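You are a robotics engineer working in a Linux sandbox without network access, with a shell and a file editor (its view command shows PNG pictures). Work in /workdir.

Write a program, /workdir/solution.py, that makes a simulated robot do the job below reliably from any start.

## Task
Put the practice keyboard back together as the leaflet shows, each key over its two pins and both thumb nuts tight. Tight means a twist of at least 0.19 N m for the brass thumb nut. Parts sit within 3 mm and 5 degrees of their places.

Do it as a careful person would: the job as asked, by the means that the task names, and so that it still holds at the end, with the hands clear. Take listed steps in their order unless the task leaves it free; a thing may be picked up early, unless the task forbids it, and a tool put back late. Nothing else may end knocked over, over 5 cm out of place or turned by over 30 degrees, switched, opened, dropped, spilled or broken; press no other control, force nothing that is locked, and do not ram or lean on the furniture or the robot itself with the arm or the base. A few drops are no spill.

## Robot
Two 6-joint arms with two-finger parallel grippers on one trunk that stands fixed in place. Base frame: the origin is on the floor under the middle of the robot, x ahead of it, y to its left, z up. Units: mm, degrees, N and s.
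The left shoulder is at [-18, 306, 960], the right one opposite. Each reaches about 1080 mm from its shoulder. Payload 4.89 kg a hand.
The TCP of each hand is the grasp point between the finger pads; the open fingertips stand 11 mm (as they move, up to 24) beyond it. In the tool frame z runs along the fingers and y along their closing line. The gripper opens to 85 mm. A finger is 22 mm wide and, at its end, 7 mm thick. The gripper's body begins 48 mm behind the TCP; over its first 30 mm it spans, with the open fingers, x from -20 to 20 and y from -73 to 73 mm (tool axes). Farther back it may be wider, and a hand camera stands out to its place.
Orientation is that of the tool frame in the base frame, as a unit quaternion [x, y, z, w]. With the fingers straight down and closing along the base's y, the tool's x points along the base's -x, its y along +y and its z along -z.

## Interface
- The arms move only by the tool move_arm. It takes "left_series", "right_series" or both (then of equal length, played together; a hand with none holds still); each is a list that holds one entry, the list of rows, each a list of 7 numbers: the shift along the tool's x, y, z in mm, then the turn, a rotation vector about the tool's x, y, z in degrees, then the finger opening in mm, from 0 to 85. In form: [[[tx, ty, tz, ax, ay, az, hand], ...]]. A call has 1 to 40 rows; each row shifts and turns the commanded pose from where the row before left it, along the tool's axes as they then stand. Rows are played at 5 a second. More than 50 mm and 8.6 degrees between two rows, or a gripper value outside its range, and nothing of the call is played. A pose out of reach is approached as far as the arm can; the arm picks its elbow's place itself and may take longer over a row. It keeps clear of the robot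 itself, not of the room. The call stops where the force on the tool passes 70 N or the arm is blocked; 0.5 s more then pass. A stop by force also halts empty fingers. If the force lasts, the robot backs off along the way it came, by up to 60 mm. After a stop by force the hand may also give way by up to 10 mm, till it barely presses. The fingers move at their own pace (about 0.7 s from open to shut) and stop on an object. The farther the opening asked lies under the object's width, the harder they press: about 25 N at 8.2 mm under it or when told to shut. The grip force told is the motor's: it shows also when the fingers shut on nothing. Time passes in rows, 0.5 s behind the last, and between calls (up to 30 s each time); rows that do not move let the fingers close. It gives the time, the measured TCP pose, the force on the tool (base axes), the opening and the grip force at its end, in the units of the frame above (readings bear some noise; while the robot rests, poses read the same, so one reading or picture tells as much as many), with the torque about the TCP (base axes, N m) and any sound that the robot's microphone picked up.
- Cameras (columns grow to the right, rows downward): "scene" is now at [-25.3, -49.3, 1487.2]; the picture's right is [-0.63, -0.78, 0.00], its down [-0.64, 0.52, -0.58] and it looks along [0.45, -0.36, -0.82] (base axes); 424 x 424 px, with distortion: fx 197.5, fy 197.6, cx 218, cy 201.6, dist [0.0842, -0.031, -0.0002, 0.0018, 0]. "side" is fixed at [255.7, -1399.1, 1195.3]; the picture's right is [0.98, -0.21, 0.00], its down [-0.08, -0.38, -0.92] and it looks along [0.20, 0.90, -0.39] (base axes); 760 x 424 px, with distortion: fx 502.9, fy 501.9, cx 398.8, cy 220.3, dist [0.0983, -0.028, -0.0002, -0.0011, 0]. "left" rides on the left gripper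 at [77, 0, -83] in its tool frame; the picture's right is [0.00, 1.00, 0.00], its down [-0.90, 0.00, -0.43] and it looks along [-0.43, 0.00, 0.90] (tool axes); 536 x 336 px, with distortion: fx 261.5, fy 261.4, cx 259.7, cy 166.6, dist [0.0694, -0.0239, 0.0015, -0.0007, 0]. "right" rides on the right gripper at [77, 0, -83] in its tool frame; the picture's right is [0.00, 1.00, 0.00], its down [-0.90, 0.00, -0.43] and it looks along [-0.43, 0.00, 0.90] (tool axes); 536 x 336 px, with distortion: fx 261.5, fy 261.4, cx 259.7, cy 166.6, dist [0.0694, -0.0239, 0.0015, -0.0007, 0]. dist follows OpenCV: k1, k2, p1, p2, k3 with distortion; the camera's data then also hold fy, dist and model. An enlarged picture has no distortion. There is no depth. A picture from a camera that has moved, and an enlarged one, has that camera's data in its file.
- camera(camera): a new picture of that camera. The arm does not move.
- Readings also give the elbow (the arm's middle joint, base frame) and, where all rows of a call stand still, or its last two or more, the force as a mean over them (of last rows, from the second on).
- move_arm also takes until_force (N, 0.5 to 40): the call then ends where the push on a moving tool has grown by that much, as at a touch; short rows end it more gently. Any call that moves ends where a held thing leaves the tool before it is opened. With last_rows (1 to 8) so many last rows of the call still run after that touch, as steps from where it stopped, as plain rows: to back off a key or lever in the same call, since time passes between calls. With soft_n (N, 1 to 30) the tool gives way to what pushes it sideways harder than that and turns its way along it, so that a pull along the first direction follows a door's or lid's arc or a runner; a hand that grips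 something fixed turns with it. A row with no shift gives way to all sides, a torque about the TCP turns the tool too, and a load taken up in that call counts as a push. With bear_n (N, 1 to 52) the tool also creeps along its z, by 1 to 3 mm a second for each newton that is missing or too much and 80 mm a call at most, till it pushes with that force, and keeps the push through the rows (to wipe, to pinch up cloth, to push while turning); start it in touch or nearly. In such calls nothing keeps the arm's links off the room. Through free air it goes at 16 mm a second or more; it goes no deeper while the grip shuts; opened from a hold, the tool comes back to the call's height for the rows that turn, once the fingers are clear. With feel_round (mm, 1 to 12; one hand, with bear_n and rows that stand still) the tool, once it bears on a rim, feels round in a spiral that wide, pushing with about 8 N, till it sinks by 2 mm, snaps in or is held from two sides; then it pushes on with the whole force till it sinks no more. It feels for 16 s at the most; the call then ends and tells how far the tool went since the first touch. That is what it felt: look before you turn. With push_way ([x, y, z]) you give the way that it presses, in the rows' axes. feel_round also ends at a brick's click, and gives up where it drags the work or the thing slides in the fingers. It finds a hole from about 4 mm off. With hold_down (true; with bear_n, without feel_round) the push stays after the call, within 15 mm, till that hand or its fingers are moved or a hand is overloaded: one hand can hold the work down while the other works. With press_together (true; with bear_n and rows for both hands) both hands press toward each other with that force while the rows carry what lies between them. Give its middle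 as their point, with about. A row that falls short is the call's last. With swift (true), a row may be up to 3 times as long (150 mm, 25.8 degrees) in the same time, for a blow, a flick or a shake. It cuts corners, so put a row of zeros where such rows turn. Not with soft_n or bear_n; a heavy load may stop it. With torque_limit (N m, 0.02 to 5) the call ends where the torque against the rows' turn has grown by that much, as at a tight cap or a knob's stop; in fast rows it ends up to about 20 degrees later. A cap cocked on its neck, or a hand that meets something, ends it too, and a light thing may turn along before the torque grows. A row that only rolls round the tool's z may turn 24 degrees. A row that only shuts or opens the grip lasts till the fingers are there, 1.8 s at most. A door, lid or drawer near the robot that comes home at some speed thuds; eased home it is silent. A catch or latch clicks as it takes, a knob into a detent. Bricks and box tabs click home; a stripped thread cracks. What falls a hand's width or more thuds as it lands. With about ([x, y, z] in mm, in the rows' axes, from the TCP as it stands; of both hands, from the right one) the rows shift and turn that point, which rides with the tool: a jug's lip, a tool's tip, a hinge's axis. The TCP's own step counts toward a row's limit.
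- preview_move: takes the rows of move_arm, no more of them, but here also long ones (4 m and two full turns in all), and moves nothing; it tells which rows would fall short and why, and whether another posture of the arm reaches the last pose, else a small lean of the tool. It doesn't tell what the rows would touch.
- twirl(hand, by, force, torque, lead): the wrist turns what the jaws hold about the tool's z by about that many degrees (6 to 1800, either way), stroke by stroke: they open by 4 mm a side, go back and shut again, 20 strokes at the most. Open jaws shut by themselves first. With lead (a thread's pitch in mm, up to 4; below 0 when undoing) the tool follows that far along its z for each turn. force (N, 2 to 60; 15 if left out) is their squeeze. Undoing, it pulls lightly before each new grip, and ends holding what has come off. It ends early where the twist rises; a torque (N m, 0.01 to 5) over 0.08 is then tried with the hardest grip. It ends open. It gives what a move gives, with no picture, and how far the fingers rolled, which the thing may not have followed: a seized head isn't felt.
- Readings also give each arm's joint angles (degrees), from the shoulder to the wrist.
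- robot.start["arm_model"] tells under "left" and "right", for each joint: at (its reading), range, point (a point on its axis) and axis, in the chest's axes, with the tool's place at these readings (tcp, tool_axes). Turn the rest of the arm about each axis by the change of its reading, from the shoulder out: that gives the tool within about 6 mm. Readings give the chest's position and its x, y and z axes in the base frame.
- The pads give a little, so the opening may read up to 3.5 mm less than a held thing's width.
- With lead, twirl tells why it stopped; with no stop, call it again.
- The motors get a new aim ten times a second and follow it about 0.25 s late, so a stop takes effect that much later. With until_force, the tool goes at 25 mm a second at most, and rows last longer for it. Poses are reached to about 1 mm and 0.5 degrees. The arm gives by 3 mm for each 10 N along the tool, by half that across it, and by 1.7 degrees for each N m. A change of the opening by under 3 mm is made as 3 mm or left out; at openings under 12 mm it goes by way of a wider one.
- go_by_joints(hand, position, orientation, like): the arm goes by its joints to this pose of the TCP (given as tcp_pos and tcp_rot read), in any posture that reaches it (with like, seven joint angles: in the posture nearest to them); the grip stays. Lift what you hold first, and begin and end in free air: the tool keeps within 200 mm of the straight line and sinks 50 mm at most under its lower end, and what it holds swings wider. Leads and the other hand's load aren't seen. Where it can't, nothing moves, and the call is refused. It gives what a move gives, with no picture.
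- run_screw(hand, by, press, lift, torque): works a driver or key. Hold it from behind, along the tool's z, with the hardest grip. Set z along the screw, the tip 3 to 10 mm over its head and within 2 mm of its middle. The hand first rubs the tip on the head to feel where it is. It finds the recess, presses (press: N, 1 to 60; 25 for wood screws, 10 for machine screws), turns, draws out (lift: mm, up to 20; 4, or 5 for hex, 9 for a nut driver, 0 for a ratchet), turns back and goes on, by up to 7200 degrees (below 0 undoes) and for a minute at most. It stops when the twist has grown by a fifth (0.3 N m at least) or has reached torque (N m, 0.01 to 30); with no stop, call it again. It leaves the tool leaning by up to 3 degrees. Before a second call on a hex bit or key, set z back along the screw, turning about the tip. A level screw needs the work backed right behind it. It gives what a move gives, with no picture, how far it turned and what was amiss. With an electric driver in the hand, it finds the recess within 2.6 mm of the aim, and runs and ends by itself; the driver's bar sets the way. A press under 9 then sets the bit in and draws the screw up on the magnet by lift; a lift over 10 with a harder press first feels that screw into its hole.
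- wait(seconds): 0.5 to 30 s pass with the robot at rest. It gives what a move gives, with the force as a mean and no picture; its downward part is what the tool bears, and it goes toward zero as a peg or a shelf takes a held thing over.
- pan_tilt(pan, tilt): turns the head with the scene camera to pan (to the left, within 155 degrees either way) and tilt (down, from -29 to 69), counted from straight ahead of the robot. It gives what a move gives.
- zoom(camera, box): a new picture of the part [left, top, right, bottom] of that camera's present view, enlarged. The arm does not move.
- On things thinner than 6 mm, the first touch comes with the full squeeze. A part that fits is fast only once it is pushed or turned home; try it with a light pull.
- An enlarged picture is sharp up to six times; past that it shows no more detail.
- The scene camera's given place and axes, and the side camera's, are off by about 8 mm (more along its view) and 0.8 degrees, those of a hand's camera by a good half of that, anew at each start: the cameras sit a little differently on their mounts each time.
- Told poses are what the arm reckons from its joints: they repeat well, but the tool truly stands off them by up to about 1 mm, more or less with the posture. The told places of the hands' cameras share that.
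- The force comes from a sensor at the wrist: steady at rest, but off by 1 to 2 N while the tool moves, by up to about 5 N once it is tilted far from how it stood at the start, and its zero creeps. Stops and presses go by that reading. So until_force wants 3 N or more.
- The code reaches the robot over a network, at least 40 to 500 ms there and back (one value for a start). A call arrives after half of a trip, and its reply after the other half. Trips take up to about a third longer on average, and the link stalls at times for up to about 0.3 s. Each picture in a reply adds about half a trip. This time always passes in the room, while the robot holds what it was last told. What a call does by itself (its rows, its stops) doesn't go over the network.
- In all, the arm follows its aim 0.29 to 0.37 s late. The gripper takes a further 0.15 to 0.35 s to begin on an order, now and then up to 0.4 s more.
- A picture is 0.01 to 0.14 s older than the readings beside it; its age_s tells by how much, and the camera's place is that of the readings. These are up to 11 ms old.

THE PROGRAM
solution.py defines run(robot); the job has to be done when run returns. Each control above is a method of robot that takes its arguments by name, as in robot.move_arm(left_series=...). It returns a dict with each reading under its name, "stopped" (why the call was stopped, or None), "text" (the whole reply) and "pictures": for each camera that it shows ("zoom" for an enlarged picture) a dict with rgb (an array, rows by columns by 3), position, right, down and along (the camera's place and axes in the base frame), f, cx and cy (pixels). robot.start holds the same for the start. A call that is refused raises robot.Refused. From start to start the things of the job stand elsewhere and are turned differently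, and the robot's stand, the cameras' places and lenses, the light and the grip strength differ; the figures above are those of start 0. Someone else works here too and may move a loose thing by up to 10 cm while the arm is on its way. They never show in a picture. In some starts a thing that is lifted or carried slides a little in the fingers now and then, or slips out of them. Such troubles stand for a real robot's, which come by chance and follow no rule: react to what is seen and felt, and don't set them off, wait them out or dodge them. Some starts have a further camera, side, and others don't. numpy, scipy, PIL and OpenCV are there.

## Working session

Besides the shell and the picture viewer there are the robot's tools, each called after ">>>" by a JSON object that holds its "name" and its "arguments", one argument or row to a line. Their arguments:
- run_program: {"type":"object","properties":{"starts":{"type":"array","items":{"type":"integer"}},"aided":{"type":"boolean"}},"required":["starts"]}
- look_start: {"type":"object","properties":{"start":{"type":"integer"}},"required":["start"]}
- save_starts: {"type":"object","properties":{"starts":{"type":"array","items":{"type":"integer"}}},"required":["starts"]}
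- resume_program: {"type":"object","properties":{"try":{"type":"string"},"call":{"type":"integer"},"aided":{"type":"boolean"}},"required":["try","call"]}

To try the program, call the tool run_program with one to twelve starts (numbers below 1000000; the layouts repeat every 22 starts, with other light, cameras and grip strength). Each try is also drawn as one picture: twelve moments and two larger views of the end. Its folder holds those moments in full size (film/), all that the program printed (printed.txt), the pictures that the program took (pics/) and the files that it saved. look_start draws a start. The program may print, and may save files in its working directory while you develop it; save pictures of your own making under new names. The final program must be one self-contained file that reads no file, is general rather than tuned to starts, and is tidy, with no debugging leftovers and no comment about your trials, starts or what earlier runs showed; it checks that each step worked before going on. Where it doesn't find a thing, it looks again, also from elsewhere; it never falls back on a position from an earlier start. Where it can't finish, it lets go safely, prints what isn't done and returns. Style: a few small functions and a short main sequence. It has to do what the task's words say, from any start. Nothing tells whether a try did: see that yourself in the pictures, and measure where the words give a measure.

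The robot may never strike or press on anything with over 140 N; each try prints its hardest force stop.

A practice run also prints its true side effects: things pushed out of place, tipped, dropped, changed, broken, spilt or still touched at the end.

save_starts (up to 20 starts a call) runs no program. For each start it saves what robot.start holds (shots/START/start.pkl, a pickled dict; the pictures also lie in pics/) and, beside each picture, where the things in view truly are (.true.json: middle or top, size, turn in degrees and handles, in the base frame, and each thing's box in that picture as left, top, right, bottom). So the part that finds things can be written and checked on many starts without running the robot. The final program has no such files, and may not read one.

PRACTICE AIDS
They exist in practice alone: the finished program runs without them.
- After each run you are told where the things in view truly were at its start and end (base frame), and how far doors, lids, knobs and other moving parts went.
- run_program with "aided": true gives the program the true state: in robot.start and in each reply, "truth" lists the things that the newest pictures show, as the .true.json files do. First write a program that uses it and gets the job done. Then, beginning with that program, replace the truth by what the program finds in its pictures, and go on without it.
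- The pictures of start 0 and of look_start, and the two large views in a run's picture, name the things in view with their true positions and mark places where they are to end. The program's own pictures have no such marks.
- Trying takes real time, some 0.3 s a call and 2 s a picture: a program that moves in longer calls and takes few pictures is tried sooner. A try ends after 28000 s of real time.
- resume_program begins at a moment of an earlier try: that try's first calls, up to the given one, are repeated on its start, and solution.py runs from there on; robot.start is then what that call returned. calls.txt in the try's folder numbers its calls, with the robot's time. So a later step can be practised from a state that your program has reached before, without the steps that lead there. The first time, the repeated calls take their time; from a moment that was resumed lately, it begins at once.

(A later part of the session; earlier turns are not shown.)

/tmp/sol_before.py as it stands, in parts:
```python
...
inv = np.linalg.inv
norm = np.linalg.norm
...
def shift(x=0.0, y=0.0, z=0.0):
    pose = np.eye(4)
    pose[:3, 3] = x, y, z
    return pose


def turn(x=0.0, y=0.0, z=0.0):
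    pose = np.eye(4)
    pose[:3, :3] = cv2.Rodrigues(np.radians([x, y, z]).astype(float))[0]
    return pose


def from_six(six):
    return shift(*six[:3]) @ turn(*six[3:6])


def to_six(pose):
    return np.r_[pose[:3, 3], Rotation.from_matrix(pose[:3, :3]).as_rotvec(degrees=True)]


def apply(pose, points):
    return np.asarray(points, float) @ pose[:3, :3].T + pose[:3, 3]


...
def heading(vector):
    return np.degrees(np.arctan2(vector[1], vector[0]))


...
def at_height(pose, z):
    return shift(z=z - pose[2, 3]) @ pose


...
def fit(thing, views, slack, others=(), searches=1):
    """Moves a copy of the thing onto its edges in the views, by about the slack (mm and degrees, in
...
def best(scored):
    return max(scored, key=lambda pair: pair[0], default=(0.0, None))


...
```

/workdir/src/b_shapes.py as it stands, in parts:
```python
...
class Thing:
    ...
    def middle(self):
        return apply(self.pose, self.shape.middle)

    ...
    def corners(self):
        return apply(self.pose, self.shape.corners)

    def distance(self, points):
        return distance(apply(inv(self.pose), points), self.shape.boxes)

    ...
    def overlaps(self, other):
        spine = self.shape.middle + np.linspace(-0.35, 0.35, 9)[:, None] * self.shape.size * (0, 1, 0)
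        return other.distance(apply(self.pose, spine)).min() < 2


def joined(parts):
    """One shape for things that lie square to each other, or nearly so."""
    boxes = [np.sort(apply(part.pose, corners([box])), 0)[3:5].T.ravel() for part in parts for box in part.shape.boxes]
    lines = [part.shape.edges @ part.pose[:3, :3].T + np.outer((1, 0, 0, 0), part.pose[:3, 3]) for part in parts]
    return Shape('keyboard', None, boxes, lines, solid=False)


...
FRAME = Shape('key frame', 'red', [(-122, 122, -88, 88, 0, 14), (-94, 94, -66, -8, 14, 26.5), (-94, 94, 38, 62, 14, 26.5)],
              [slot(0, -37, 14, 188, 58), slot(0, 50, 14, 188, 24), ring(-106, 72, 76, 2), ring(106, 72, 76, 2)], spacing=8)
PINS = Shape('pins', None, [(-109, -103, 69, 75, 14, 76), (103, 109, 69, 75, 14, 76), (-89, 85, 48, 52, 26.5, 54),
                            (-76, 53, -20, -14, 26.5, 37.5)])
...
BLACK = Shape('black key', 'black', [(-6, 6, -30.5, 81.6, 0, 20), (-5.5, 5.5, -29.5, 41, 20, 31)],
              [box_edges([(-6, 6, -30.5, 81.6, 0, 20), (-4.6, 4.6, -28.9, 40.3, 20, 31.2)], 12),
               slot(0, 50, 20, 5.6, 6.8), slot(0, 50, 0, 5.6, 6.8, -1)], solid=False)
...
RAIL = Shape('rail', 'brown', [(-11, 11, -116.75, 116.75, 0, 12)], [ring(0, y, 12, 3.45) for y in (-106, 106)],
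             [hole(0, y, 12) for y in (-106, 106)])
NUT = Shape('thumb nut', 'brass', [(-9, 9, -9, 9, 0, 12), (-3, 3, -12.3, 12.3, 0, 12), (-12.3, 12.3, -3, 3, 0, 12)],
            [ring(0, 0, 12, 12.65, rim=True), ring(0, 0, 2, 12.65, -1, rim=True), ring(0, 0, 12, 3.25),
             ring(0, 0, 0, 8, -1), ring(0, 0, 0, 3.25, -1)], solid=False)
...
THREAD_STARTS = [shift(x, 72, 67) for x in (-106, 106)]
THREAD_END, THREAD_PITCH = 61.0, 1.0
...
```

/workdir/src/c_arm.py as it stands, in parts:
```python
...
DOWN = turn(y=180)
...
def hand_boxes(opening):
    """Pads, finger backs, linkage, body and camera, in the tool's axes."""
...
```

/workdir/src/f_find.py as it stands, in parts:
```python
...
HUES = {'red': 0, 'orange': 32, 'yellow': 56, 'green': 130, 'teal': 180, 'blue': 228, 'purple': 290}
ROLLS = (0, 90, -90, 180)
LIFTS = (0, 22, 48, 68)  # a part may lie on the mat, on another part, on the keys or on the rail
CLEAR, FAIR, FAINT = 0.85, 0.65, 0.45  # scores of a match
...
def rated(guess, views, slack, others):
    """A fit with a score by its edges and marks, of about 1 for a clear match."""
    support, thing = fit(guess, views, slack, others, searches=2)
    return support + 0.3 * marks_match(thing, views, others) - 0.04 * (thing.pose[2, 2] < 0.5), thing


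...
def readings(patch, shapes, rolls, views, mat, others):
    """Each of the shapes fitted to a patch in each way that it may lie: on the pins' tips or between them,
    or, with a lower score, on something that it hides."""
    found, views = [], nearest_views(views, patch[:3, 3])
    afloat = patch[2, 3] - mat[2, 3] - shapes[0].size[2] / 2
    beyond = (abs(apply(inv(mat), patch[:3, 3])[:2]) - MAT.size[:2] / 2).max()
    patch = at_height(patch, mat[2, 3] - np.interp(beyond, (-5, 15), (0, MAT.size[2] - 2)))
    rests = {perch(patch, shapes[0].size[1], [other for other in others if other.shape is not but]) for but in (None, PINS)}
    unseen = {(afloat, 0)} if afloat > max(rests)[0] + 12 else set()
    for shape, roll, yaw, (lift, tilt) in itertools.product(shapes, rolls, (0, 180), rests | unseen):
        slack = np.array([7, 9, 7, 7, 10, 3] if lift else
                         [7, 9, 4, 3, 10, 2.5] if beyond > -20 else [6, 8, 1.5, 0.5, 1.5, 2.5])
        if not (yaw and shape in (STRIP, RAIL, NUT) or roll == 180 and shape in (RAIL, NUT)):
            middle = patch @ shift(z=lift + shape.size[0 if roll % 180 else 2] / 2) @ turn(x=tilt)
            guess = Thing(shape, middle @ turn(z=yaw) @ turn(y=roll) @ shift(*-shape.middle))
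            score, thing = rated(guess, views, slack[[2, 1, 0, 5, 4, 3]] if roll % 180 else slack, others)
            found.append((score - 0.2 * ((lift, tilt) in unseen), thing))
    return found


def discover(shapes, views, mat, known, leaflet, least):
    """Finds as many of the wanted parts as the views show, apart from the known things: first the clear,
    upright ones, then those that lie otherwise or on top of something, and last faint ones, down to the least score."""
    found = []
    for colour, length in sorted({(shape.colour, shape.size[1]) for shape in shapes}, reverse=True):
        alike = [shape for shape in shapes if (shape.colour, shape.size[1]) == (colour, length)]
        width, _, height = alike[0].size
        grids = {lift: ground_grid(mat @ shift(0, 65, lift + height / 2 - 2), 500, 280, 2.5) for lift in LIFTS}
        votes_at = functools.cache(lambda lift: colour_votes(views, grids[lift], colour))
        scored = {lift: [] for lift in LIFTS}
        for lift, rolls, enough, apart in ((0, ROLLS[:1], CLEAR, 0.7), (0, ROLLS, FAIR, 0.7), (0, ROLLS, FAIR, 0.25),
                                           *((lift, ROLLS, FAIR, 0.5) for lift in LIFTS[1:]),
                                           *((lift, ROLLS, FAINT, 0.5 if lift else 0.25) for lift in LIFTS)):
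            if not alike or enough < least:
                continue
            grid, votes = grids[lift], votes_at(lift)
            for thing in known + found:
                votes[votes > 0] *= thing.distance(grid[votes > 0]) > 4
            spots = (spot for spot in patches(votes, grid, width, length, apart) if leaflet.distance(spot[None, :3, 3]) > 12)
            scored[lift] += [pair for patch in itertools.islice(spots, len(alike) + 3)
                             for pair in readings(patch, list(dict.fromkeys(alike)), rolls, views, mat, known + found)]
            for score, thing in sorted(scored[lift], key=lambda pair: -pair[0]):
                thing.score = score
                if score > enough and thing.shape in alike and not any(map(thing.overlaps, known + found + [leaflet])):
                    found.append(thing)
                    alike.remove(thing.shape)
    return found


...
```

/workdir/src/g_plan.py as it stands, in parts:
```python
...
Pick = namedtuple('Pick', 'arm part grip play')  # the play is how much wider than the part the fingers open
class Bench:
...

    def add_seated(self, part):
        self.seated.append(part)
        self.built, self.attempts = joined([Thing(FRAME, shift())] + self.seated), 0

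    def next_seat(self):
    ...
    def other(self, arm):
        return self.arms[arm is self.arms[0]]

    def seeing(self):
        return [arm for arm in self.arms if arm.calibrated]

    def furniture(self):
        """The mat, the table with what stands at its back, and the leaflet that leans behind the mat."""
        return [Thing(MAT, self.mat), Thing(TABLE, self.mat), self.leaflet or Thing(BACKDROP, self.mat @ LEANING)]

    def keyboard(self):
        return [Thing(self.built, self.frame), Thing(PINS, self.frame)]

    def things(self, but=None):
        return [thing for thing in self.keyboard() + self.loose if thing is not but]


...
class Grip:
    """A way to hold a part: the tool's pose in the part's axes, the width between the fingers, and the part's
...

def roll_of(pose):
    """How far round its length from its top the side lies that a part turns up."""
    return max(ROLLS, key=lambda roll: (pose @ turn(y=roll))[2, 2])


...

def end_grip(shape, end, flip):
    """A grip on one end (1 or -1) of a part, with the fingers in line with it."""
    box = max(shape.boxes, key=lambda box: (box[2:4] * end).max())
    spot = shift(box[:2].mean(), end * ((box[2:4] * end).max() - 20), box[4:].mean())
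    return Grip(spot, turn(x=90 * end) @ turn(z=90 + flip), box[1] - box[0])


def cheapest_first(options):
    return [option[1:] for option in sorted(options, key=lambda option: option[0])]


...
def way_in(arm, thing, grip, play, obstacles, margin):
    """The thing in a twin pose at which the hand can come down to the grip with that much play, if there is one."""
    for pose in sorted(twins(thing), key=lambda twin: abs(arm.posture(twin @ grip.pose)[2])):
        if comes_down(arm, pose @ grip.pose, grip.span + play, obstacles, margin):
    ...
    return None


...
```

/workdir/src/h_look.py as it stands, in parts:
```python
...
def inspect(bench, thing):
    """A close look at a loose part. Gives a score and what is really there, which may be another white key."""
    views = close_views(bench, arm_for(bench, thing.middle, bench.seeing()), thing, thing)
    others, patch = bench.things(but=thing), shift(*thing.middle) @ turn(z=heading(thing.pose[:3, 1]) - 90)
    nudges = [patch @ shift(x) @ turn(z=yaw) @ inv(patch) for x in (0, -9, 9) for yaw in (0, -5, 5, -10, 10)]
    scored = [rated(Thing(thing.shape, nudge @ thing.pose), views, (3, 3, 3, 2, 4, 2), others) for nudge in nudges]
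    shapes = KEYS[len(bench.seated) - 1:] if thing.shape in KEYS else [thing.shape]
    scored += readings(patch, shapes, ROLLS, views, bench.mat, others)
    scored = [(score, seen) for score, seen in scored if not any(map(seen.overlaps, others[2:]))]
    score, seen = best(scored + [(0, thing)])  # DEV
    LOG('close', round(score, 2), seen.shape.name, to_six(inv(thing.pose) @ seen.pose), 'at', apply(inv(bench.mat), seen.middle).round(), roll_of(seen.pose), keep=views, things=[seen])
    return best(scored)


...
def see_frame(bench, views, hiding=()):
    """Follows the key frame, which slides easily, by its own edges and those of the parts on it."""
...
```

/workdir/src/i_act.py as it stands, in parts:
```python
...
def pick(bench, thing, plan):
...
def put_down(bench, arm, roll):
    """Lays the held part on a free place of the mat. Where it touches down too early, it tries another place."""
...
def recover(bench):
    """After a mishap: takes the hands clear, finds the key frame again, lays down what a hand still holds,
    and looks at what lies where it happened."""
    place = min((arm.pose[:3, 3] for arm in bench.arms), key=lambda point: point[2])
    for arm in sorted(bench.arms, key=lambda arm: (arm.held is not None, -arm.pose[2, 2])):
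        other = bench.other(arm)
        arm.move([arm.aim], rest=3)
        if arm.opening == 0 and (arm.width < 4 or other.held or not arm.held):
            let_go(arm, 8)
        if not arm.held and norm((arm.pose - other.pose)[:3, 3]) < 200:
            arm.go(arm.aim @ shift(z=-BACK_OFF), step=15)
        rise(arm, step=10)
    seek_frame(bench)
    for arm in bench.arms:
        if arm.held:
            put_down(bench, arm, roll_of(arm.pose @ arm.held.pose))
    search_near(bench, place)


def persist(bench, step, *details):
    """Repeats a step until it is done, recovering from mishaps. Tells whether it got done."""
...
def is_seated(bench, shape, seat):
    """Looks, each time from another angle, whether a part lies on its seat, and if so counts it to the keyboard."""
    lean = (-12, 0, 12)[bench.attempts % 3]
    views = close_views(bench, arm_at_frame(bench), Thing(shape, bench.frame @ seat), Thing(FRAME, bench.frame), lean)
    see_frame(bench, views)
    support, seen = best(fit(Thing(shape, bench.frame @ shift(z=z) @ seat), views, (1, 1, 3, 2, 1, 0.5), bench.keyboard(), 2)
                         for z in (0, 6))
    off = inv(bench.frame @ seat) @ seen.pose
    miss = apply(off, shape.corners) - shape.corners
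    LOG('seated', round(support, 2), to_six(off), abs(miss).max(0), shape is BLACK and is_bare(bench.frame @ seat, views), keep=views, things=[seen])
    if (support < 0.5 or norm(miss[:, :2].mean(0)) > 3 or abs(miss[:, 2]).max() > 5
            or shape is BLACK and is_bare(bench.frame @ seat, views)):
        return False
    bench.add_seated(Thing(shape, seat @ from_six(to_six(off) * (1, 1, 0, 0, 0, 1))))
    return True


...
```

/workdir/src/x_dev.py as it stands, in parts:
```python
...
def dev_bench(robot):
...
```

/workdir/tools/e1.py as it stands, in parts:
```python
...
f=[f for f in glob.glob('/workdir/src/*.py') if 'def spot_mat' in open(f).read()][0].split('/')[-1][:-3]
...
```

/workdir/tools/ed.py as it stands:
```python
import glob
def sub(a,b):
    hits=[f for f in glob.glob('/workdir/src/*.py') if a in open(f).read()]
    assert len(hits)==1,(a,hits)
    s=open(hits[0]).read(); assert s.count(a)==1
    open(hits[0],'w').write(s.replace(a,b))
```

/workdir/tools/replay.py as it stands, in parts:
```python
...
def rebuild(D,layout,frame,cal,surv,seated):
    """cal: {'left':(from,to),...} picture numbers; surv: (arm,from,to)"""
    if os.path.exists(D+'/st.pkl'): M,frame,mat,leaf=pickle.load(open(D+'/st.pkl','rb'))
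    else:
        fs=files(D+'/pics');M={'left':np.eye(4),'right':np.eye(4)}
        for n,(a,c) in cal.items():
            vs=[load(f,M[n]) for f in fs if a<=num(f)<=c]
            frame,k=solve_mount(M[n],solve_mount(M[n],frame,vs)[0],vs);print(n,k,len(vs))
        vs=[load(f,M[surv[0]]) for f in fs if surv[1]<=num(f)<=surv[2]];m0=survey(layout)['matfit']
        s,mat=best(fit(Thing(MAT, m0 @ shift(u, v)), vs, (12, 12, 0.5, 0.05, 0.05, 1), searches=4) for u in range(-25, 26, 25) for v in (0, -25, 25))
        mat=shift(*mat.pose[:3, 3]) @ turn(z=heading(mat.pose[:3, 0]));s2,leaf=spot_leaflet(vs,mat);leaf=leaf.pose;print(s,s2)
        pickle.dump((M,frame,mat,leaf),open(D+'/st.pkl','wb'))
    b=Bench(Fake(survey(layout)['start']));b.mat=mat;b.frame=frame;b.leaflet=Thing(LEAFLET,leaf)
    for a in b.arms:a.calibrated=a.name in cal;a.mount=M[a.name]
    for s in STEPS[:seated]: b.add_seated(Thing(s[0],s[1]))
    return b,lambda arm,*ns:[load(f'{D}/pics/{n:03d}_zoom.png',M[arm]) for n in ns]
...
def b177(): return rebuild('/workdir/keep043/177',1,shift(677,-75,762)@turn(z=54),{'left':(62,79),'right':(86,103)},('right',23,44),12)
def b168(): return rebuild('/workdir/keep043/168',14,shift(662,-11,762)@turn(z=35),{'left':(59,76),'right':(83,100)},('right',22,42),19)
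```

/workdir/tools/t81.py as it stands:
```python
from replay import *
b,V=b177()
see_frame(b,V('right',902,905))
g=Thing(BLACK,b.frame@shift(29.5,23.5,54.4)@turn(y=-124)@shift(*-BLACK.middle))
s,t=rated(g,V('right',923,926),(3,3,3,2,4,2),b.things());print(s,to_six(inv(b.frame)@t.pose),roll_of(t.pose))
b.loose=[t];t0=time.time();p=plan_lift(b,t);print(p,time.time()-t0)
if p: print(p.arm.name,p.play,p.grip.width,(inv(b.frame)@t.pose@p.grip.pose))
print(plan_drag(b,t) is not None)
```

```bash
cd /workdir/tools && cat > t82.py <<'E'
from replay import *
import lib
lib.LOG=lambda *a,**k:None
b,V=b168();F=b.frame.copy();print(to_six(F),b.mat[2,3]);B=b.built
for arm in ('right','left'):
 for follow in (0,1):
  b.built=B;b.seated[-2:]=[Thing(NUT,s) for s in THREAD_STARTS]
  b.frame=F;see_frame(b,V('left',1013,1017));print('follow',follow,to_six(inv(F)@b.frame))
  for n,k,z in ((1023,0,67),(1031,0,64.8),(1039,0,62.6),(1046,0,61),(1069,0,61),(1076,0,61),(1091,1,67),(1099,1,64.8),(1106,1,62.6),(1114,1,61),(1136,1,61),(1143,1,61)):
    if follow:
        b.seated[-2+k].pose=at_height(THREAD_STARTS[k],z);b.built=joined([Thing(FRAME, shift())] + b.seated)
    v=V(arm,n);f=b.frame;v[0].fingers=[hand_boxes(38 + 6 * (k % 4 > 1))[k] for k in range(8)]
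    if n in (1069,1136): f=shift(*f[:2, 3], b.mat[2, 3] + 3) @ turn(z=heading(f[:3, 0]))
    s,t=fit(Thing(b.built,f),v,(3,3,.7,.15,.15,1),b.things()[1:]);b.frame=t.pose
    p=b.frame@at_height(THREAD_STARTS[k],z)
    s2,u=fit(Thing(NUT,p),v,(.3,.3,.7,.05,.05,.05));s3,w=fit(Thing(NUT,p),v,(1.5,1.5,1.5,.05,.05,.05))
    print(n,arm,round(s,2),to_six(inv(F)@b.frame),'nut',round(s2,2),to_six(inv(p)@u.pose)[:3],round(s3,2),to_six(inv(p)@w.pose)[:3])
E
python t82.py; grep -n twirl ../keep043/168/calls.txt; grep -n -B3 -A25 "def tighten" ../src/i_act.py; cat ../src/y_main.py
```

```text
[661.92 -11.4  762.23   0.18   0.05  35.  ] 758.402459518413
follow 0 [ 0.32  1.12  0.32 -0.33 -0.    0.  ]
1023 right 0.77 [ 0.39  0.04  0.    0.08 -0.05  0.04] nut 0.77 [-0.09 -0.15  0.14] 0.78 [-0.41 -0.18  0.61]
1031 right 0.7 [ 0.32  0.53  0.41 -0.06 -0.25  0.25] nut 0.82 [ 0.16 -0.24  0.86] 0.82 [ 0.09 -0.27  1.02]
1039 right 0.68 [-0.04  0.49  0.45 -0.01 -0.16  0.04] nut 0.82 [ 0.03 -0.36  0.48] 0.83 [-0.15 -0.42  0.76]
1046 right 0.67 [-0.12  0.43  0.49 -0.02 -0.11 -0.18] nut 0.79 [-0.05 -0.48  0.24] 0.8 [-0.34 -0.57  0.66]
1069 right 0.67 [ 0.14  0.1  -0.06 -0.21  0.01 -0.24] nut 0.76 [-0.08 -0.6   0.36] 0.79 [-0.61 -0.74  1.16]
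1076 right 0.67 [ 0.06  0.39  0.24 -0.13 -0.06 -0.12] nut 0.78 [-0.01 -0.55  0.34] 0.8 [-0.24 -0.65  0.72]
1091 right 0.75 [-0.21 -0.08 -0.54  0.17 -0.04 -0.08] nut 0.78 [-0.09 -0.23  0.19] 0.79 [-0.44 -0.27  0.72]
1099 right 0.76 [ 0.04 -1.14 -1.73 -0.14 -0.15  0.11] nut 0.8 [ 0.21 -0.12  1.19] 0.8 [ 0.07 -0.14  1.46]
1106 right 0.68 [ 0.37 -0.87 -1.74 -0.33 -0.23  0.1 ] nut 0.75 [ 0.22 -0.16  1.38] 0.77 [ 0.03 -0.16  1.76]
1114 right 0.68 [ 0.27 -0.53 -1.27 -0.41 -0.32 -0.15] nut 0.74 [0.07 0.06 1.01] 0.76 [-0.31  0.07  1.61]
1136 right 0.67 [-0.09 -0.36 -0.99 -0.23 -0.05 -0.08] nut 0.74 [ 0.04 -0.16  0.88] 0.75 [-0.36 -0.19  1.5 ]
1143 right 0.67 [ 0.16 -0.34 -1.03 -0.21 -0.12 -0.03] nut 0.74 [ 0.05 -0.15  0.91] 0.75 [-0.3  -0.2   1.48]
follow 1 [ 0.32  1.12  0.32 -0.33 -0.    0.  ]
1023 right 0.77 [ 0.39  0.04  0.    0.08 -0.05  0.04] nut 0.77 [-0.09 -0.15  0.14] 0.78 [-0.41 -0.18  0.61]
1031 right 0.75 [ 0.2   0.63  0.48  0.19 -0.03  0.16] nut 0.8 [-0.09 -0.2   0.06] 0.81 [-0.31 -0.23  0.39]
1039 right 0.76 [-0.14  0.58  0.46  0.21 -0.03  0.06] nut 0.82 [-0.06 -0.15  0.08] 0.83 [-0.29 -0.18  0.4 ]
1046 right 0.76 [-0.23  0.66  0.55  0.23 -0.06 -0.  ] nut 0.8 [-0.04 -0.13  0.13] 0.8 [-0.2  -0.15  0.37]
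1069 right 0.74 [ 0.25 -0.12 -0.3  -0.06  0.04 -0.17] nut 0.77 [-0.12 -0.15  0.35] 0.79 [-0.65 -0.23  1.13]
1076 right 0.74 [ 0.04  0.41  0.17  0.11 -0.   -0.02] nut 0.8 [-0.04 -0.14  0.19] 0.81 [-0.23 -0.16  0.49]
1091 right 0.76 [-0.29 -0.01 -0.39  0.29  0.01 -0.03] nut 0.78 [-0.1  -0.22  0.11] 0.79 [-0.41 -0.26  0.58]
1099 right 0.78 [-0.07 -0.26 -0.8   0.38 -0.09  0.  ] nut 0.8 [-0.06 -0.12  0.04] 0.8 [-0.23 -0.14  0.28]
1106 right 0.77 [ 0.19  0.12 -0.69  0.4  -0.15  0.06] nut 0.77 [-0.07 -0.11  0.11] 0.77 [-0.33 -0.13  0.47]
1114 right 0.78 [-0.05  0.36 -0.37  0.42 -0.18  0.05] nut 0.76 [-0.05 -0.12  0.12] 0.77 [-0.23 -0.14  0.38]
1136 right 0.77 [-0.04 -0.23 -0.9  -0.09 -0.08 -0.13] nut 0.74 [-0.04 -0.03  0.56] 0.75 [-0.53 -0.04  1.28]
1143 right 0.78 [ 0.25 -0.16 -0.92 -0.   -0.18 -0.12] nut 0.74 [-0.05  0.03  0.47] 0.75 [-0.47  0.04  1.09]
follow 0 [ 0.32  1.12  0.32 -0.33 -0.    0.  ]
1023 left 0.75 [-2.16  2.84 -1.85  0.04 -0.2   0.77] nut 0.77 [-0.08 -0.22  0.12] 0.78 [-0.35 -0.26  0.52]
1031 left 0.7 [-2.14  3.12 -1.54 -0.07 -0.41  0.89] nut 0.81 [ 0.09 -0.25  0.67] 0.82 [-0.04 -0.29  0.9 ]
1039 left 0.68 [-2.5   3.08 -1.39 -0.   -0.3   0.61] nut 0.82 [-0.1  -0.48  0.06] 0.83 [-0.43 -0.57  0.51]
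1046 left 0.68 [-2.65  3.17 -1.35  0.05 -0.27  0.53] nut 0.79 [-0.09 -0.44  0.02] 0.8 [-0.35 -0.52  0.4 ]
1069 left 0.68 [-2.44  2.91 -1.8  -0.13 -0.14  0.46] nut 0.76 [-0.13 -0.59  0.11] 0.79 [-0.62 -0.73  0.82]
1076 left 0.67 [-2.42  3.04 -1.63 -0.07 -0.22  0.53] nut 0.79 [-0.09 -0.5   0.09] 0.8 [-0.37 -0.58  0.49]
1091 left 0.75 [-2.7   0.17 -3.12  0.18 -0.2   0.6 ] nut 0.78 [-0.11 -0.29  0.13] 0.79 [-0.48 -0.34  0.67]
1099 left 0.75 [-2.39 -0.97 -4.4  -0.15 -0.33  0.77] nut 0.8 [ 0.18 -0.12  1.13] 0.8 [-0.01 -0.14  1.47]
1106 left 0.67 [-2.06 -0.66 -4.43 -0.34 -0.45  0.76] nut 0.75 [ 0.19 -0.18  1.32] 0.77 [-0.01 -0.2   1.71]
1114 left 0.68 [-2.17 -0.42 -4.06 -0.42 -0.53  0.53] nut 0.74 [0.06 0.05 1.02] 0.76 [-0.32  0.06  1.62]
1136 left 0.66 [-3.03  0.56 -2.63 -0.13  0.06  0.71] nut 0.72 [-0.02 -0.86  0.57] 0.75 [-0.39 -1.02  1.18]
1143 left 0.67 [-2.65  0.14 -3.06 -0.11 -0.04  0.74] nut 0.73 [ 0.04 -0.48  0.77] 0.75 [-0.31 -0.58  1.33]
follow 1 [ 0.32  1.12  0.32 -0.33 -0.    0.  ]
1023 left 0.75 [-2.16  2.84 -1.85  0.04 -0.2   0.77] nut 0.77 [-0.08 -0.22  0.12] 0.78 [-0.35 -0.26  0.52]
1031 left 0.75 [-2.24  3.22 -1.45  0.14 -0.24  0.83] nut 0.8 [-0.1  -0.19  0.04] 0.81 [-0.32 -0.22  0.37]
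1039 left 0.75 [-2.56  3.16 -1.39  0.19 -0.28  0.74] nut 0.82 [-0.08 -0.13  0.02] 0.83 [-0.3  -0.16  0.33]
1046 left 0.75 [-2.65  3.23 -1.33  0.2  -0.31  0.67] nut 0.8 [-0.04 -0.12  0.08] 0.8 [-0.21 -0.15  0.32]
1069 left 0.75 [-2.46  3.09 -1.69  0.09 -0.18  0.64] nut 0.78 [-0.08 -0.24  0.16] 0.79 [-0.39 -0.29  0.6 ]
1076 left 0.74 [-2.42  3.07 -1.6   0.15 -0.23  0.65] nut 0.8 [-0.07 -0.11  0.04] 0.79 [-0.22 -0.14  0.26]
1091 left 0.76 [-2.72  0.17 -3.09  0.29 -0.22  0.66] nut 0.78 [-0.1  -0.24  0.08] 0.79 [-0.4  -0.28  0.52]
1099 left 0.78 [-2.48 -0.11 -3.56  0.36 -0.32  0.68] nut 0.8 [-0.06 -0.14  0.04] 0.8 [-0.24 -0.15  0.28]
1106 left 0.77 [-2.22  0.23 -3.48  0.37 -0.38  0.73] nut 0.77 [-0.07 -0.11  0.11] 0.78 [-0.35 -0.13  0.5 ]
1114 left 0.78 [-2.48  0.44 -3.17  0.37 -0.41  0.71] nut 0.76 [-0.05 -0.13  0.13] 0.77 [-0.24 -0.14  0.41]
1136 left 0.75 [-2.76  0.09 -3.16  0.01 -0.03  0.61] nut 0.73 [-0.06 -0.17  0.52] 0.75 [-0.56 -0.2   1.24]
1143 left 0.78 [-2.36  0.05 -3.44  0.07 -0.2   0.59] nut 0.74 [-0.06 -0.    0.46] 0.75 [-0.57  0.    1.16]
971:971 1220.1 s twirl
978:978 1282.0 s twirl
985:985 1339.0 s twirl
1014:1014 1377.6 s twirl
1036:1036 1455.5 s twirl
1043:1043 1517.2 s twirl
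1050:1050 1574.4 s twirl
1079:1079 1614.9 s twirl
279-    return greatest
280-
281-
282:def tighten(bench, nut):
283-    """Gives a nut a round of strokes and counts its turns. Tells whether it has run down its thread and is tight."""
284-    arm, per_degree = surround(bench, nut), THREAD_PITCH / 360
285-    stopped = arm.twirl(by=min(800, round((nut.pose[2, 3] - THREAD_END) / per_degree) + 100), lead=THREAD_PITCH, torque=FIRM)
286-    LOG('TWIRL', arm.reply['fingers rolled'])
287-    height = nut.pose[2, 3] - abs(arm.reply['fingers rolled']) * per_degree
288-    nut.pose = at_height(nut.pose, max(height, THREAD_END))
289-    if height > THREAD_END + 1.5 * ('torque' in (stopped or '')):
290-        return False
291-    twist = greatest_twist(surround(bench, nut))
292-    print(f'A thumb nut took a twist of {twist:.2f} N m.')
293-    return twist > TIGHT
294-
295-
def withdraw(bench):
    """Lays down what a hand still holds and takes both hands clear of the work."""
    if any(arm.opening == 0 for arm in bench.arms):
        with suppress(Trouble, bench.robot.Refused):
            recover(bench)
    for arm in bench.arms:
        with suppress(Trouble, bench.robot.Refused):
            park(arm)


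def run(robot):
    bench, nuts = dev_bench(robot), [Thing(NUT, start) for start in THREAD_STARTS]
    try:
        look_over(bench)
        if all(persist(bench, assemble, *step) for step in STEPS):
            nuts = [nut for nut in nuts if not persist(bench, tighten, nut)]
    except (Trouble, robot.Refused) as trouble:
        print(f'Stopped: {trouble}.')
    except Exception: return LOG(traceback.format_exc()[-700:])  # DEV
    withdraw(bench)
    left = [f'seating the {shape.name}' for shape, _, _ in STEPS[len(bench.seated):]]
    left += ['tightening a thumb nut'] * len(nuts)
    LOG('STOPPED' if left else 'DONE')
    print(f'Not done: {", ".join(left)}.' if left else 'The keyboard is together and both thumb nuts are tight.')
```

```bash
cd /workdir && cd tools && cat > e14.py <<'E'
from ed import *
sub('''    def add_seated(self, part):
        self.seated.append(part)
        self.built, self.attempts = joined([Thing(FRAME, shift())] + self.seated), 0
''','''    def update_keyboard(self, *added):
        self.seated += added
        self.built, self.attempts = joined([Thing(FRAME, shift())] + self.seated), 0
''')
sub('''    bench.add_seated(Thing(shape, seat @ from_six(to_six(off) * (1, 1, 0, 0, 0, 1))))''',
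    '''    bench.update_keyboard(Thing(shape, seat if shape is NUT else seat @ from_six(to_six(off) * (1, 1, 0, 0, 0, 1))))''')
sub('''    nut.pose = at_height(nut.pose, max(height, THREAD_END))
''','''    nut.pose = at_height(nut.pose, max(height, THREAD_END))
    bench.update_keyboard()
''')
sub('''    bench, nuts = dev_bench(robot), [Thing(NUT, start) for start in THREAD_STARTS]''','''    bench, tight = dev_bench(robot), 0''')
sub('''            nuts = [nut for nut in nuts if not persist(bench, tighten, nut)]''',
    '''            tight = sum(persist(bench, tighten, part) for part in bench.seated if part.shape is NUT)''')
sub('''['tightening a thumb nut'] * len(nuts)''','''['tightening a thumb nut'] * (len(THREAD_STARTS) - tight)''')
sub('''def roll_of(pose):
    """How far round its length from its top the side lies that a part turns up."""
    return max(ROLLS, key=lambda roll: (pose @ turn(y=roll))[2, 2])
''','''def roll_of(pose, rolls=ROLLS):
    """How far round its length from its top the side lies that a part turns up."""
    return max(rolls, key=lambda roll: (pose @ turn(y=roll))[2, 2])
''')
sub('''def end_grip(shape, end, flip):''','''def edge_grips(shape, roll):
    """Grips from above across the edges of a part that lies on none of its faces, with their costs."""
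    for y, depth, flip in itertools.product(shape.middle[1] + shape.size[1] * np.linspace(-0.4, 0.4, 9), (6, 3), (0, 180)):
        section = apply(turn(y=-roll), corners([box for box in shape.boxes if box[2] - 11 < y < box[3] + 11]))
        left, right = section[section[:, 0].argmin()], section[section[:, 0].argmax()]
        spot = turn(y=roll) @ shift(*(left + right) * (0.5, 0, 0.5)) @ shift(0, y, -depth)
        yield abs(y - shape.middle[1]) / 10 - depth * 0.7, Grip(spot, turn(z=flip + 90) @ DOWN, right[0] - left[0])


def end_grip(shape, end, flip):''')
E
python e14.py; sed -i 's/add_seated/update_keyboard/g' lib.py replay.py ../src/x_dev.py; grep -rn add_seated ../src; cat final.py; grep -n -A16 "^def plan_lift" ../src/g_plan.py; grep -n -A26 "^def lay_ready" ../src/i_act.py
```

```text
import glob,re
# builds the finished solution.py: src without the development lines
s=''.join(open(f).read() for f in sorted(glob.glob('/workdir/src/*.py')) if 'x_dev' not in f)
s=''.join(l for l in s.splitlines(True) if not re.search(r'^\s*LOG\(|# DEV|grip\.about =|thing\.score =',l))
s=s.replace("DEV.get('tries', 14)","14").replace('dev_bench','Bench').rstrip()+'\n'
assert 'DEV' not in s and 'LOG' not in s
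compile(s,'solution.py','exec');open('/workdir/solution.py','w').write(s)
165:def plan_lift(bench, thing):
166-    """A pick for just lifting a part, however far off it lies."""
167-    around, pitches = bench.furniture() + bench.things(but=thing), (-45, -38, -30, -15, 0, 15, 30, 38, 45)
168-    for skews in ((0,), (-15, 15, -25, 25, -35, 35, -45, 45, -55, 55)):
169-        options = [(cost + abs(grip.pose[1, 3]) / 3 + (14 - play) / 2 + norm(thing.middle - arm.base) / 200, arm, grip, play)
170-                   for cost, grip in top_grips(thing.shape, pitches, roll_of(thing.pose), skews)
171-                   for arm in bench.seeing() for play in (14, 7) if grip.span + play <= WIDE_OPEN]
172-        for arm, grip, play in cheapest_first(options):
173-            part = way_in(arm, thing, grip, play, around, 1.5)
174-            if part and (skews == (0,) or swivels_freely(bench, part, grip, around)):
175-                return Pick(arm, part, grip, play)
176-    return None
177-
178-
179-def plan_drag(bench, thing):
180-    """An arm, and the poses from and to which its shut fingertips draw a part that is too far off to grip."""
181-    arm, box = min(bench.seeing(), key=lambda arm: norm(thing.middle - arm.base)), thing.shape.boxes[-1]
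98:def lay_ready(bench, thing):
99-    """Lays a part that is too far off, hemmed in or not upright where it can be taken to its seat.
100-    If it can't be lifted, a part that is in the way is moved instead, or else it is drawn nearer."""
101-    neighbours = sorted((other for other in bench.loose if other is not thing and other.gap(thing) < 20), key=thing.gap)
102-    for part in [thing] + neighbours:
103-        plan = plan_lift(bench, part)
104-        if plan:
105-            arm, roll = plan.arm, roll_of(part.pose)
106-            pick(bench, part, plan)
107-            if roll and part.shape in (NUT, RAIL):
108-                return put_down(bench, arm, roll * 0.55)
109-            if roll:
110-                turn_over(bench, arm, roll)
111-            return put_down(bench, arm, 0)
112-    plan = plan_drag(bench, thing)
113-    if not plan:
114-        bench.lift_bars()
115-        raise Trouble(f'the fingers cannot get at the {thing.shape.name}')
116-    return drag(bench, thing, *plan)
117-
118-
119-def recover(bench):
120-    """After a mishap: takes the hands clear, finds the key frame again, lays down what a hand still holds,
121-    and looks at what lies where it happened."""
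122-    place = min((arm.pose[:3, 3] for arm in bench.arms), key=lambda point: point[2])
123-    for arm in sorted(bench.arms, key=lambda arm: (arm.held is not None, -arm.pose[2, 2])):
124-        other = bench.other(arm)
```

```bash
cd /workdir/tools && cat > e15.py <<'E'
from ed import *
sub('''    """Grips from above across the edges of a part that lies on none of its faces, with their costs."""
''','''    """Grips from above across the edges of a part that lies on none of its faces, with their costs."""
    lowest = apply(turn(y=-roll), shape.corners)[:, 2].min()
''')
sub('''        spot = turn(y=roll) @ shift(*(left + right) * (0.5, 0, 0.5)) @ shift(0, y, -depth)
''','''        x, _, z = (left + right) / 2
        spot = turn(y=roll) @ shift(x, y, max(z - depth, lowest + 2))
''')
sub('''def plan_drag(bench, thing):''','''def plan_edge_lift(bench, thing, roll):
    """A pick for a part that lies so askew that the fingers can't get at its faces."""
    around = bench.furniture() + bench.things(but=thing)
    options = [(cost + (14 - play) / 2 + norm(thing.middle - arm.base) / 200, arm, grip, play)
               for cost, grip in edge_grips(thing.shape, roll) for arm in bench.seeing() for play in (14, 7)]
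    for arm, grip, play in cheapest_first(options):
        part = way_in(arm, thing, grip, play, around, 1.5)
        if part:
            return Pick(arm, part, grip, play)
    return None


def plan_drag(bench, thing):''')
sub('''    If it can't be lifted, a part that is in the way is moved instead, or else it is drawn nearer."""''',
    '''    If it can't be lifted by its faces, a part in its way is moved, or else it is lifted by its edges or drawn nearer."""''')
sub('''    plan = plan_drag(bench, thing)
    if not plan:''','''    roll = roll_of(thing.pose, ANY_ROLL)
    plan = plan_edge_lift(bench, thing, roll)
    if plan:
        pick(bench, thing, plan)
        return put_down(bench, plan.arm, roll)
    plan = plan_drag(bench, thing)
    if not plan:''')
sub('''roll_of(arm.pose @ arm.held.pose))''','''roll_of(arm.pose @ arm.held.pose, ANY_ROLL))''')
sub('''ROLLS = (0, 90, -90, 180)
''','''FACES = (0, 90, -90, 180)
ROLLS = FACES + (45, -45, 135, -135)  # on top of other things a part may also lie between two faces
ANY_ROLL = range(-180, 180)
''')
sub('def roll_of(pose, rolls=ROLLS):','def roll_of(pose, rolls=FACES):')
sub('''or roll == 180 and shape in (RAIL, NUT)):''','''or abs(roll) > 90 and shape in (RAIL, NUT) or roll % 90 and not lift):''')
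E
python e15.py; grep -n "ROLLS" ../src/*.py; sed -i 's/p=plan_lift(b,t)/p=plan_edge_lift(b,t,roll_of(t.pose,ANY_ROLL))/' t81.py; python t81.py; time python t80.py
```

```text
../src/f_find.py:5:ROLLS = FACES + (45, -45, 135, -135)  # on top of other things a part may also lie between two faces
../src/f_find.py:127:        for lift, rolls, enough, apart in ((0, ROLLS[:1], CLEAR, 0.7), (0, ROLLS, FAIR, 0.7), (0, ROLLS, FAIR, 0.25),
../src/f_find.py:128:                                           *((lift, ROLLS, FAIR, 0.5) for lift in LIFTS[1:]),
../src/f_find.py:129:                                           *((lift, ROLLS, FAINT, 0.5 if lift else 0.25) for lift in LIFTS)):
../src/h_look.py:161:    scored += readings(patch, shapes, ROLLS, views, bench.mat, others)
   frame 0.71 [ 0.21  0.36  0.64 -0.05  0.06 -0.06]
0.8042731268919716 [  42.97   -2.05   62.24    2.32 -124.66   -1.35] 90
Pick(arm=<lib.Arm object at 0x7fd80cdc4c20>, part=<lib.Thing object at 0x7fd80cc36e10>, grip=<lib.Grip object at 0x7fd80cc6c360>, play=14) 0.17174577713012695
right 14 23.265958121992387 [[ 0.02 -1.   -0.01 33.42]
 [-1.   -0.02  0.03 67.73]
 [-0.03  0.01 -1.   76.73]
 [ 0.    0.    0.    1.  ]]
True
   frame 0.7 [ 0.34  0.34  0.51 -0.02  0.04 -0.05]
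(836, 839, 842)
black key 0 [ -76.3 -187.6   10.8] 0 up [0.01 0.03 1.  ] y [ 0.99 -0.15 -0.  ]
(863, 866, 869)
black key 0 [ -76.2 -187.7   11.5] 0 up [0.01 0.02 1.  ] y [ 0.99 -0.15 -0.  ]
(893, 896, 899)
black key 0 [ -76.2 -187.4   11.8] 0 up [0.01 0.04 1.  ] y [ 0.99 -0.15 -0.  ]
black key 0 [37.9 23.5 60.2] 90 up [0.91 0.   0.42] y [ 0.02 -1.   -0.04]
    black key 0.82 [29.4 23.5 54.6] 90 up [-0.83  0.   -0.56] y [-0.02  1.    0.04]
    black key 0.82 [29.4 23.5 54.6] 90 up [-0.82  0.   -0.57] y [-0.02  1.    0.04]
    black key 0.71 [29.2 23.5 54.4] -90 up [-0.83 -0.01 -0.55] y [ 0.03 -1.   -0.02]
    black key 0.71 [29.2 23.5 54.4] -90 up [-0.83 -0.01 -0.55] y [ 0.03 -1.   -0.02]
(914, 917, 920)
black key 0 [ -76.4 -187.7   11.1] 0 up [0.   0.02 1.  ] y [ 0.99 -0.15 -0.  ]
black key 0 [28.8 23.3 55.4] 90 up [-0.9  -0.   -0.43] y [-0.02  1.    0.04]
    black key 0.81 [29.5 23.5 54.4] 90 up [-0.83  0.   -0.56] y [-0.02  1.    0.04]
    black key 0.8 [29.5 23.5 54.4] 90 up [-0.83  0.   -0.56] y [-0.02  1.    0.03]
    black key 0.8 [29.6 23.5 54.3] 90 up [-0.82  0.   -0.57] y [-0.02  1.    0.03]
    black key 0.8 [29.5 23.5 54.4] 90 up [-0.83  0.   -0.56] y [-0.02  1.    0.03]
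(935, 938, 941)
black key 0 [ -76.  -187.5   11.1] 0 up [0.01 0.03 1.  ] y [ 0.99 -0.15 -0.  ]
real	1m4.267s
user	1m27.726s
sys	0m1.841s
```

```bash
cd /workdir/tools && cat > t83.py <<'E'
from replay import *
import lib
b,V=b177()
see_frame(b,V('right',845,848));F1=b.frame
see_frame(b,V('right',872,875));F2=b.frame
see_frame(b,V('right',944,947));F3=b.frame
print(to_six(inv(F1)@F2),to_six(inv(F1)@F3))
def sh(t,s=0): 
    p=inv(b.frame)@t.pose
    return f"{s:.2f} {apply(inv(b.frame),t.middle).round()} r{roll_of(t.pose,ANY_ROLL)} y{p[1,1]:.0f}"
R=lib.readings
def rd(patch,*a):
    out=R(patch,*a);p=apply(inv(b.frame),patch[:3,3])
    if norm(p[:2])<110: print('   patch',p.round(),round(heading((inv(b.frame)@patch)[:3,1])),len(out),sh(*best(out)[::-1]))
    return out
lib.readings=rd
for near,b.frame in (((836,839,842),F1),((863,866,869),F2),((935,938,941),F3)):
    g=Thing(BLACK,b.frame@shift(29.5,23.5,54.4)@turn(y=-124)@shift(*-BLACK.middle))
    print(near,'true',sh(*rated(g,V('right',*near),(2,2,2,2,4,2),b.things())[::-1]))
    found=discover([BLACK,BLACK],V('right',*near),b.mat,b.things(),b.furniture()[2],FAIR)
E
python t83.py
```

```text
   frame 0.7 [ 0.34  0.34  0.51 -0.02  0.04 -0.05]
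   frame 0.7 [-0.06 -0.05  0.21 -0.05  0.02 -0.04]
   frame 0.71 [-0.03  0.01 -0.09 -0.02 -0.02  0.01]
[-0.06 -0.05  0.21 -0.05  0.02 -0.04] [-0.1  -0.04  0.12 -0.07  0.01 -0.02]
(836, 839, 842) true 0.71 [29. 23. 53.] r123 y1
   patch [21. 23. 58.] 83 32 0.71 [29. 23. 54.] r120 y1
   patch [36. 24. 58.] 91 32 0.73 [29. 23. 54.] r122 y1
   patch [-74.  30.  77.] 87 16 0.55 [-79.  35.  38.] r42 y-1
   patch [26. 25. 78.] 91 48 0.70 [30. 24. 53.] r125 y1
   patch [-50.  42.  78.] 87 16 0.46 [-55.  36.  43.] r-100 y1
(863, 866, 869) true 0.73 [30. 23. 53.] r126 y1
   patch [23. 23. 57.] 83 32 0.70 [19. 25. 36.] r6 y1
   patch [36. 24. 57.] 91 32 0.72 [30. 23. 53.] r126 y1
(935, 938, 941) true 0.70 [30. 23. 54.] r125 y1
   patch [21. 23. 57.] 87 32 0.67 [19. 24. 38.] r6 y1
   patch [36. 24. 57.] 95 32 0.70 [30. 23. 54.] r126 y1
   patch [26. 25. 77.] 91 48 0.69 [29. 23. 53.] r123 y1
   patch [-73.  40.  77.] 87 16 0.49 [-72.  38.  65.] r5 y-1
   patch [-49.  29.  77.] 87 16 0.48 [-64.  34.  52.] r87 y1
```

```bash
cd /workdir/tools && cat > e16.py <<'E'
from ed import *
sub('''    found = []
    for colour, length''','''    found, solid = [], [thing for thing in known + [leaflet] if thing.shape is not PINS]
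    for colour, length''')
sub('any(map(thing.overlaps, known + found + [leaflet]))','any(map(thing.overlaps, solid + found))')
E
python e16.py; cat > t84.py <<'E'
from replay import *
import lib
lib.LOG=lambda *a,**k:None
def sh(t): 
    p=inv(b.frame)@t.pose
    return f"{t.score:.2f} {apply(inv(b.frame),t.middle).round()} r{roll_of(t.pose,ANY_ROLL)} y{p[1,1]:.0f}"
b,V=b177();see_frame(b,V('right',845,848))
for near in ((836,839,842),(863,866,869),(893,896,899),(914,917,920),(935,938,941),(950,953,956)):
    print(near,[sh(t) for t in discover([BLACK]*2,V('right',*near),b.mat,b.things(),b.furniture()[2],FAIR)])
for seated,near in ((9,(713,716)),(10,(744,747)),(11,(773,776)),(12,(804,807))):
    b,V=b177();b.seated=b.seated[:seated];b.update_keyboard();arm='left' if seated==9 else 'right'
    see_frame(b,V(arm,*near))
    print(near,[sh(t) for t in discover([BLACK]*4,V(arm,*near),b.mat,b.things(),b.furniture()[2],FAINT)])
E
time python t84.py
```

```text
(836, 839, 842) ['0.84 [ -76. -188.   11.] r2 y-0', '0.73 [29. 23. 54.] r122 y1']
(863, 866, 869) ['0.83 [ -76. -188.   11.] r2 y-0', '0.77 [29. 23. 54.] r123 y1']
(893, 896, 899) ['0.82 [ -76. -187.   12.] r2 y-0', '0.72 [49. 18. 33.] r-136 y-1']
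(914, 917, 920) ['0.81 [ -76. -188.   11.] r1 y-0', '0.73 [29. 23. 54.] r126 y1']
(935, 938, 941) ['0.82 [ -76. -188.   11.] r2 y-0', '0.70 [29. 23. 54.] r126 y1']
(950, 953, 956) ['0.85 [ -76. -188.   12.] r2 y-0', '0.68 [30. 25. 53.] r124 y1']
(713, 716) ['0.76 [ -74. -156.   11.] r1 y-0', '0.69 [ -77. -189.   11.] r1 y-0', '0.55 [ -69. -172.   11.] r-180 y-0', '0.54 [ -67. -145.   10.] r-178 y-0']
(744, 747) ['0.77 [ -91. -285.   10.] r-1 y-0', '0.73 [ -76. -188.   11.] r4 y-0', '0.72 [ -73. -155.   11.] r-2 y-0', '0.56 [ -90. -271.   11.] r-179 y-0']
(773, 776) ['0.74 [ -76. -188.   11.] r3 y-0', '0.74 [ -73. -155.   11.] r2 y-0', '0.54 [ -81. -172.   -1.] r90 y0', '0.46 [ -82. -146.   12.] r-178 y-0']
(804, 807) ['0.80 [ -73. -155.   11.] r1 y-0', '0.78 [ -76. -188.   11.] r3 y-0', '0.53 [ -75. -171.    1.] r90 y-0', '0.46 [ -84. -177.   12.] r178 y0']
real	1m54.153s
user	2m32.991s
sys	0m2.085s
```

```bash
cd /workdir/tools && cat > e17.py <<'E'
from ed import *
sub('''    found, solid = [], [thing for thing in known + [leaflet] if thing.shape is not PINS]
''','''    found = []
''')
sub('any(map(thing.overlaps, solid + found))','any(map(thing.overlaps, known + found + [leaflet]))')
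sub('''        spine = self.shape.middle + np.linspace''','''        """Whether the two would fill the same room. There is room between the pins."""
        spine = self.shape.middle + np.linspace''')
sub('''        return other.distance(apply(self.pose, spine)).min() < 2
''','''        sunk = other.distance(apply(self.pose, self.shape.skin)) < -3
        return other.shape is not PINS and (other.distance(apply(self.pose, spine)).min() < 2 or sunk.mean() > 0.12)
''')
sub('any(map(seen.overlaps, others[2:]))','any(map(seen.overlaps, others))')
E
python e17.py; cat > t85.py <<'E'
from replay import *
b,V=b177()
for p,r,y in (((49,18,33),-136,180),((19,25,36),6,0),((29,23,54),124,0),((29,23,51),124,0),((23.5,25.5,42),0,0),((50,25,42),45,0),((50,25,42),90,0)):
    t=Thing(BLACK,b.frame@shift(*p)@turn(z=y)@turn(y=-r)@shift(*-BLACK.middle))
    d=b.keyboard()[0].distance(apply(t.pose,BLACK.skin));print(p,r,(d<-2).mean().round(2),(d<-3).mean().round(2),t.overlaps(b.keyboard()[0]))
E
python t85.py; time python t84.py
```

```text
(49, 18, 33) -136 0.26 0.21 True
(19, 25, 36) 6 0.22 0.2 True
(29, 23, 54) 124 0.0 0.0 False
(29, 23, 51) 124 0.0 0.0 False
(23.5, 25.5, 42) 0 0.0 0.0 False
(50, 25, 42) 45 0.08 0.07 False
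(50, 25, 42) 90 0.18 0.17 True
(836, 839, 842) ['0.84 [ -76. -188.   11.] r2 y-0', '0.73 [29. 23. 54.] r122 y1']
(863, 866, 869) ['0.83 [ -76. -188.   11.] r2 y-0', '0.77 [29. 23. 54.] r123 y1']
(893, 896, 899) ['0.82 [ -76. -187.   12.] r2 y-0', '0.72 [51. 28. 46.] r54 y-1']
(914, 917, 920) ['0.81 [ -76. -188.   11.] r1 y-0', '0.73 [29. 23. 54.] r126 y1']
(935, 938, 941) ['0.82 [ -76. -188.   11.] r2 y-0', '0.70 [29. 23. 54.] r126 y1']
(950, 953, 956) ['0.85 [ -76. -188.   12.] r2 y-0', '0.68 [30. 25. 53.] r124 y1']
(713, 716) ['0.76 [ -74. -156.   11.] r1 y-0', '0.69 [ -77. -189.   11.] r1 y-0', '0.55 [ -69. -172.   11.] r-180 y-0', '0.54 [ -67. -145.   10.] r-178 y-0']
(744, 747) ['0.77 [ -91. -285.   10.] r-1 y-0', '0.73 [ -76. -188.   11.] r4 y-0', '0.72 [ -73. -155.   11.] r-2 y-0', '0.56 [ -90. -271.   11.] r-179 y-0']
(773, 776) ['0.74 [ -76. -188.   11.] r3 y-0', '0.74 [ -73. -155.   11.] r2 y-0', '0.54 [ -81. -172.   -1.] r90 y0', '0.46 [ -82. -146.   12.] r-178 y-0']
(804, 807) ['0.80 [ -73. -155.   11.] r1 y-0', '0.78 [ -76. -188.   11.] r3 y-0', '0.53 [ -75. -171.    1.] r90 y-0', '0.46 [ -84. -177.   12.] r178 y0']
real	1m48.335s
user	2m24.134s
sys	0m2.132s
```

```bash
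cd /workdir; cd tools && (python t63.py 0 > /tmp/r0.txt 2>&1 & python t63.py 1 > /tmp/r1.txt 2>&1; wait); grep -c same /tmp/r0.txt /tmp/r1.txt; grep -hv same /tmp/r0.txt /tmp/r1.txt | cut -c1-330
```

```text
Still running in the background as job /tmp/bash_jobs.1000/b22bba2f13c6 (pid 8795).
```

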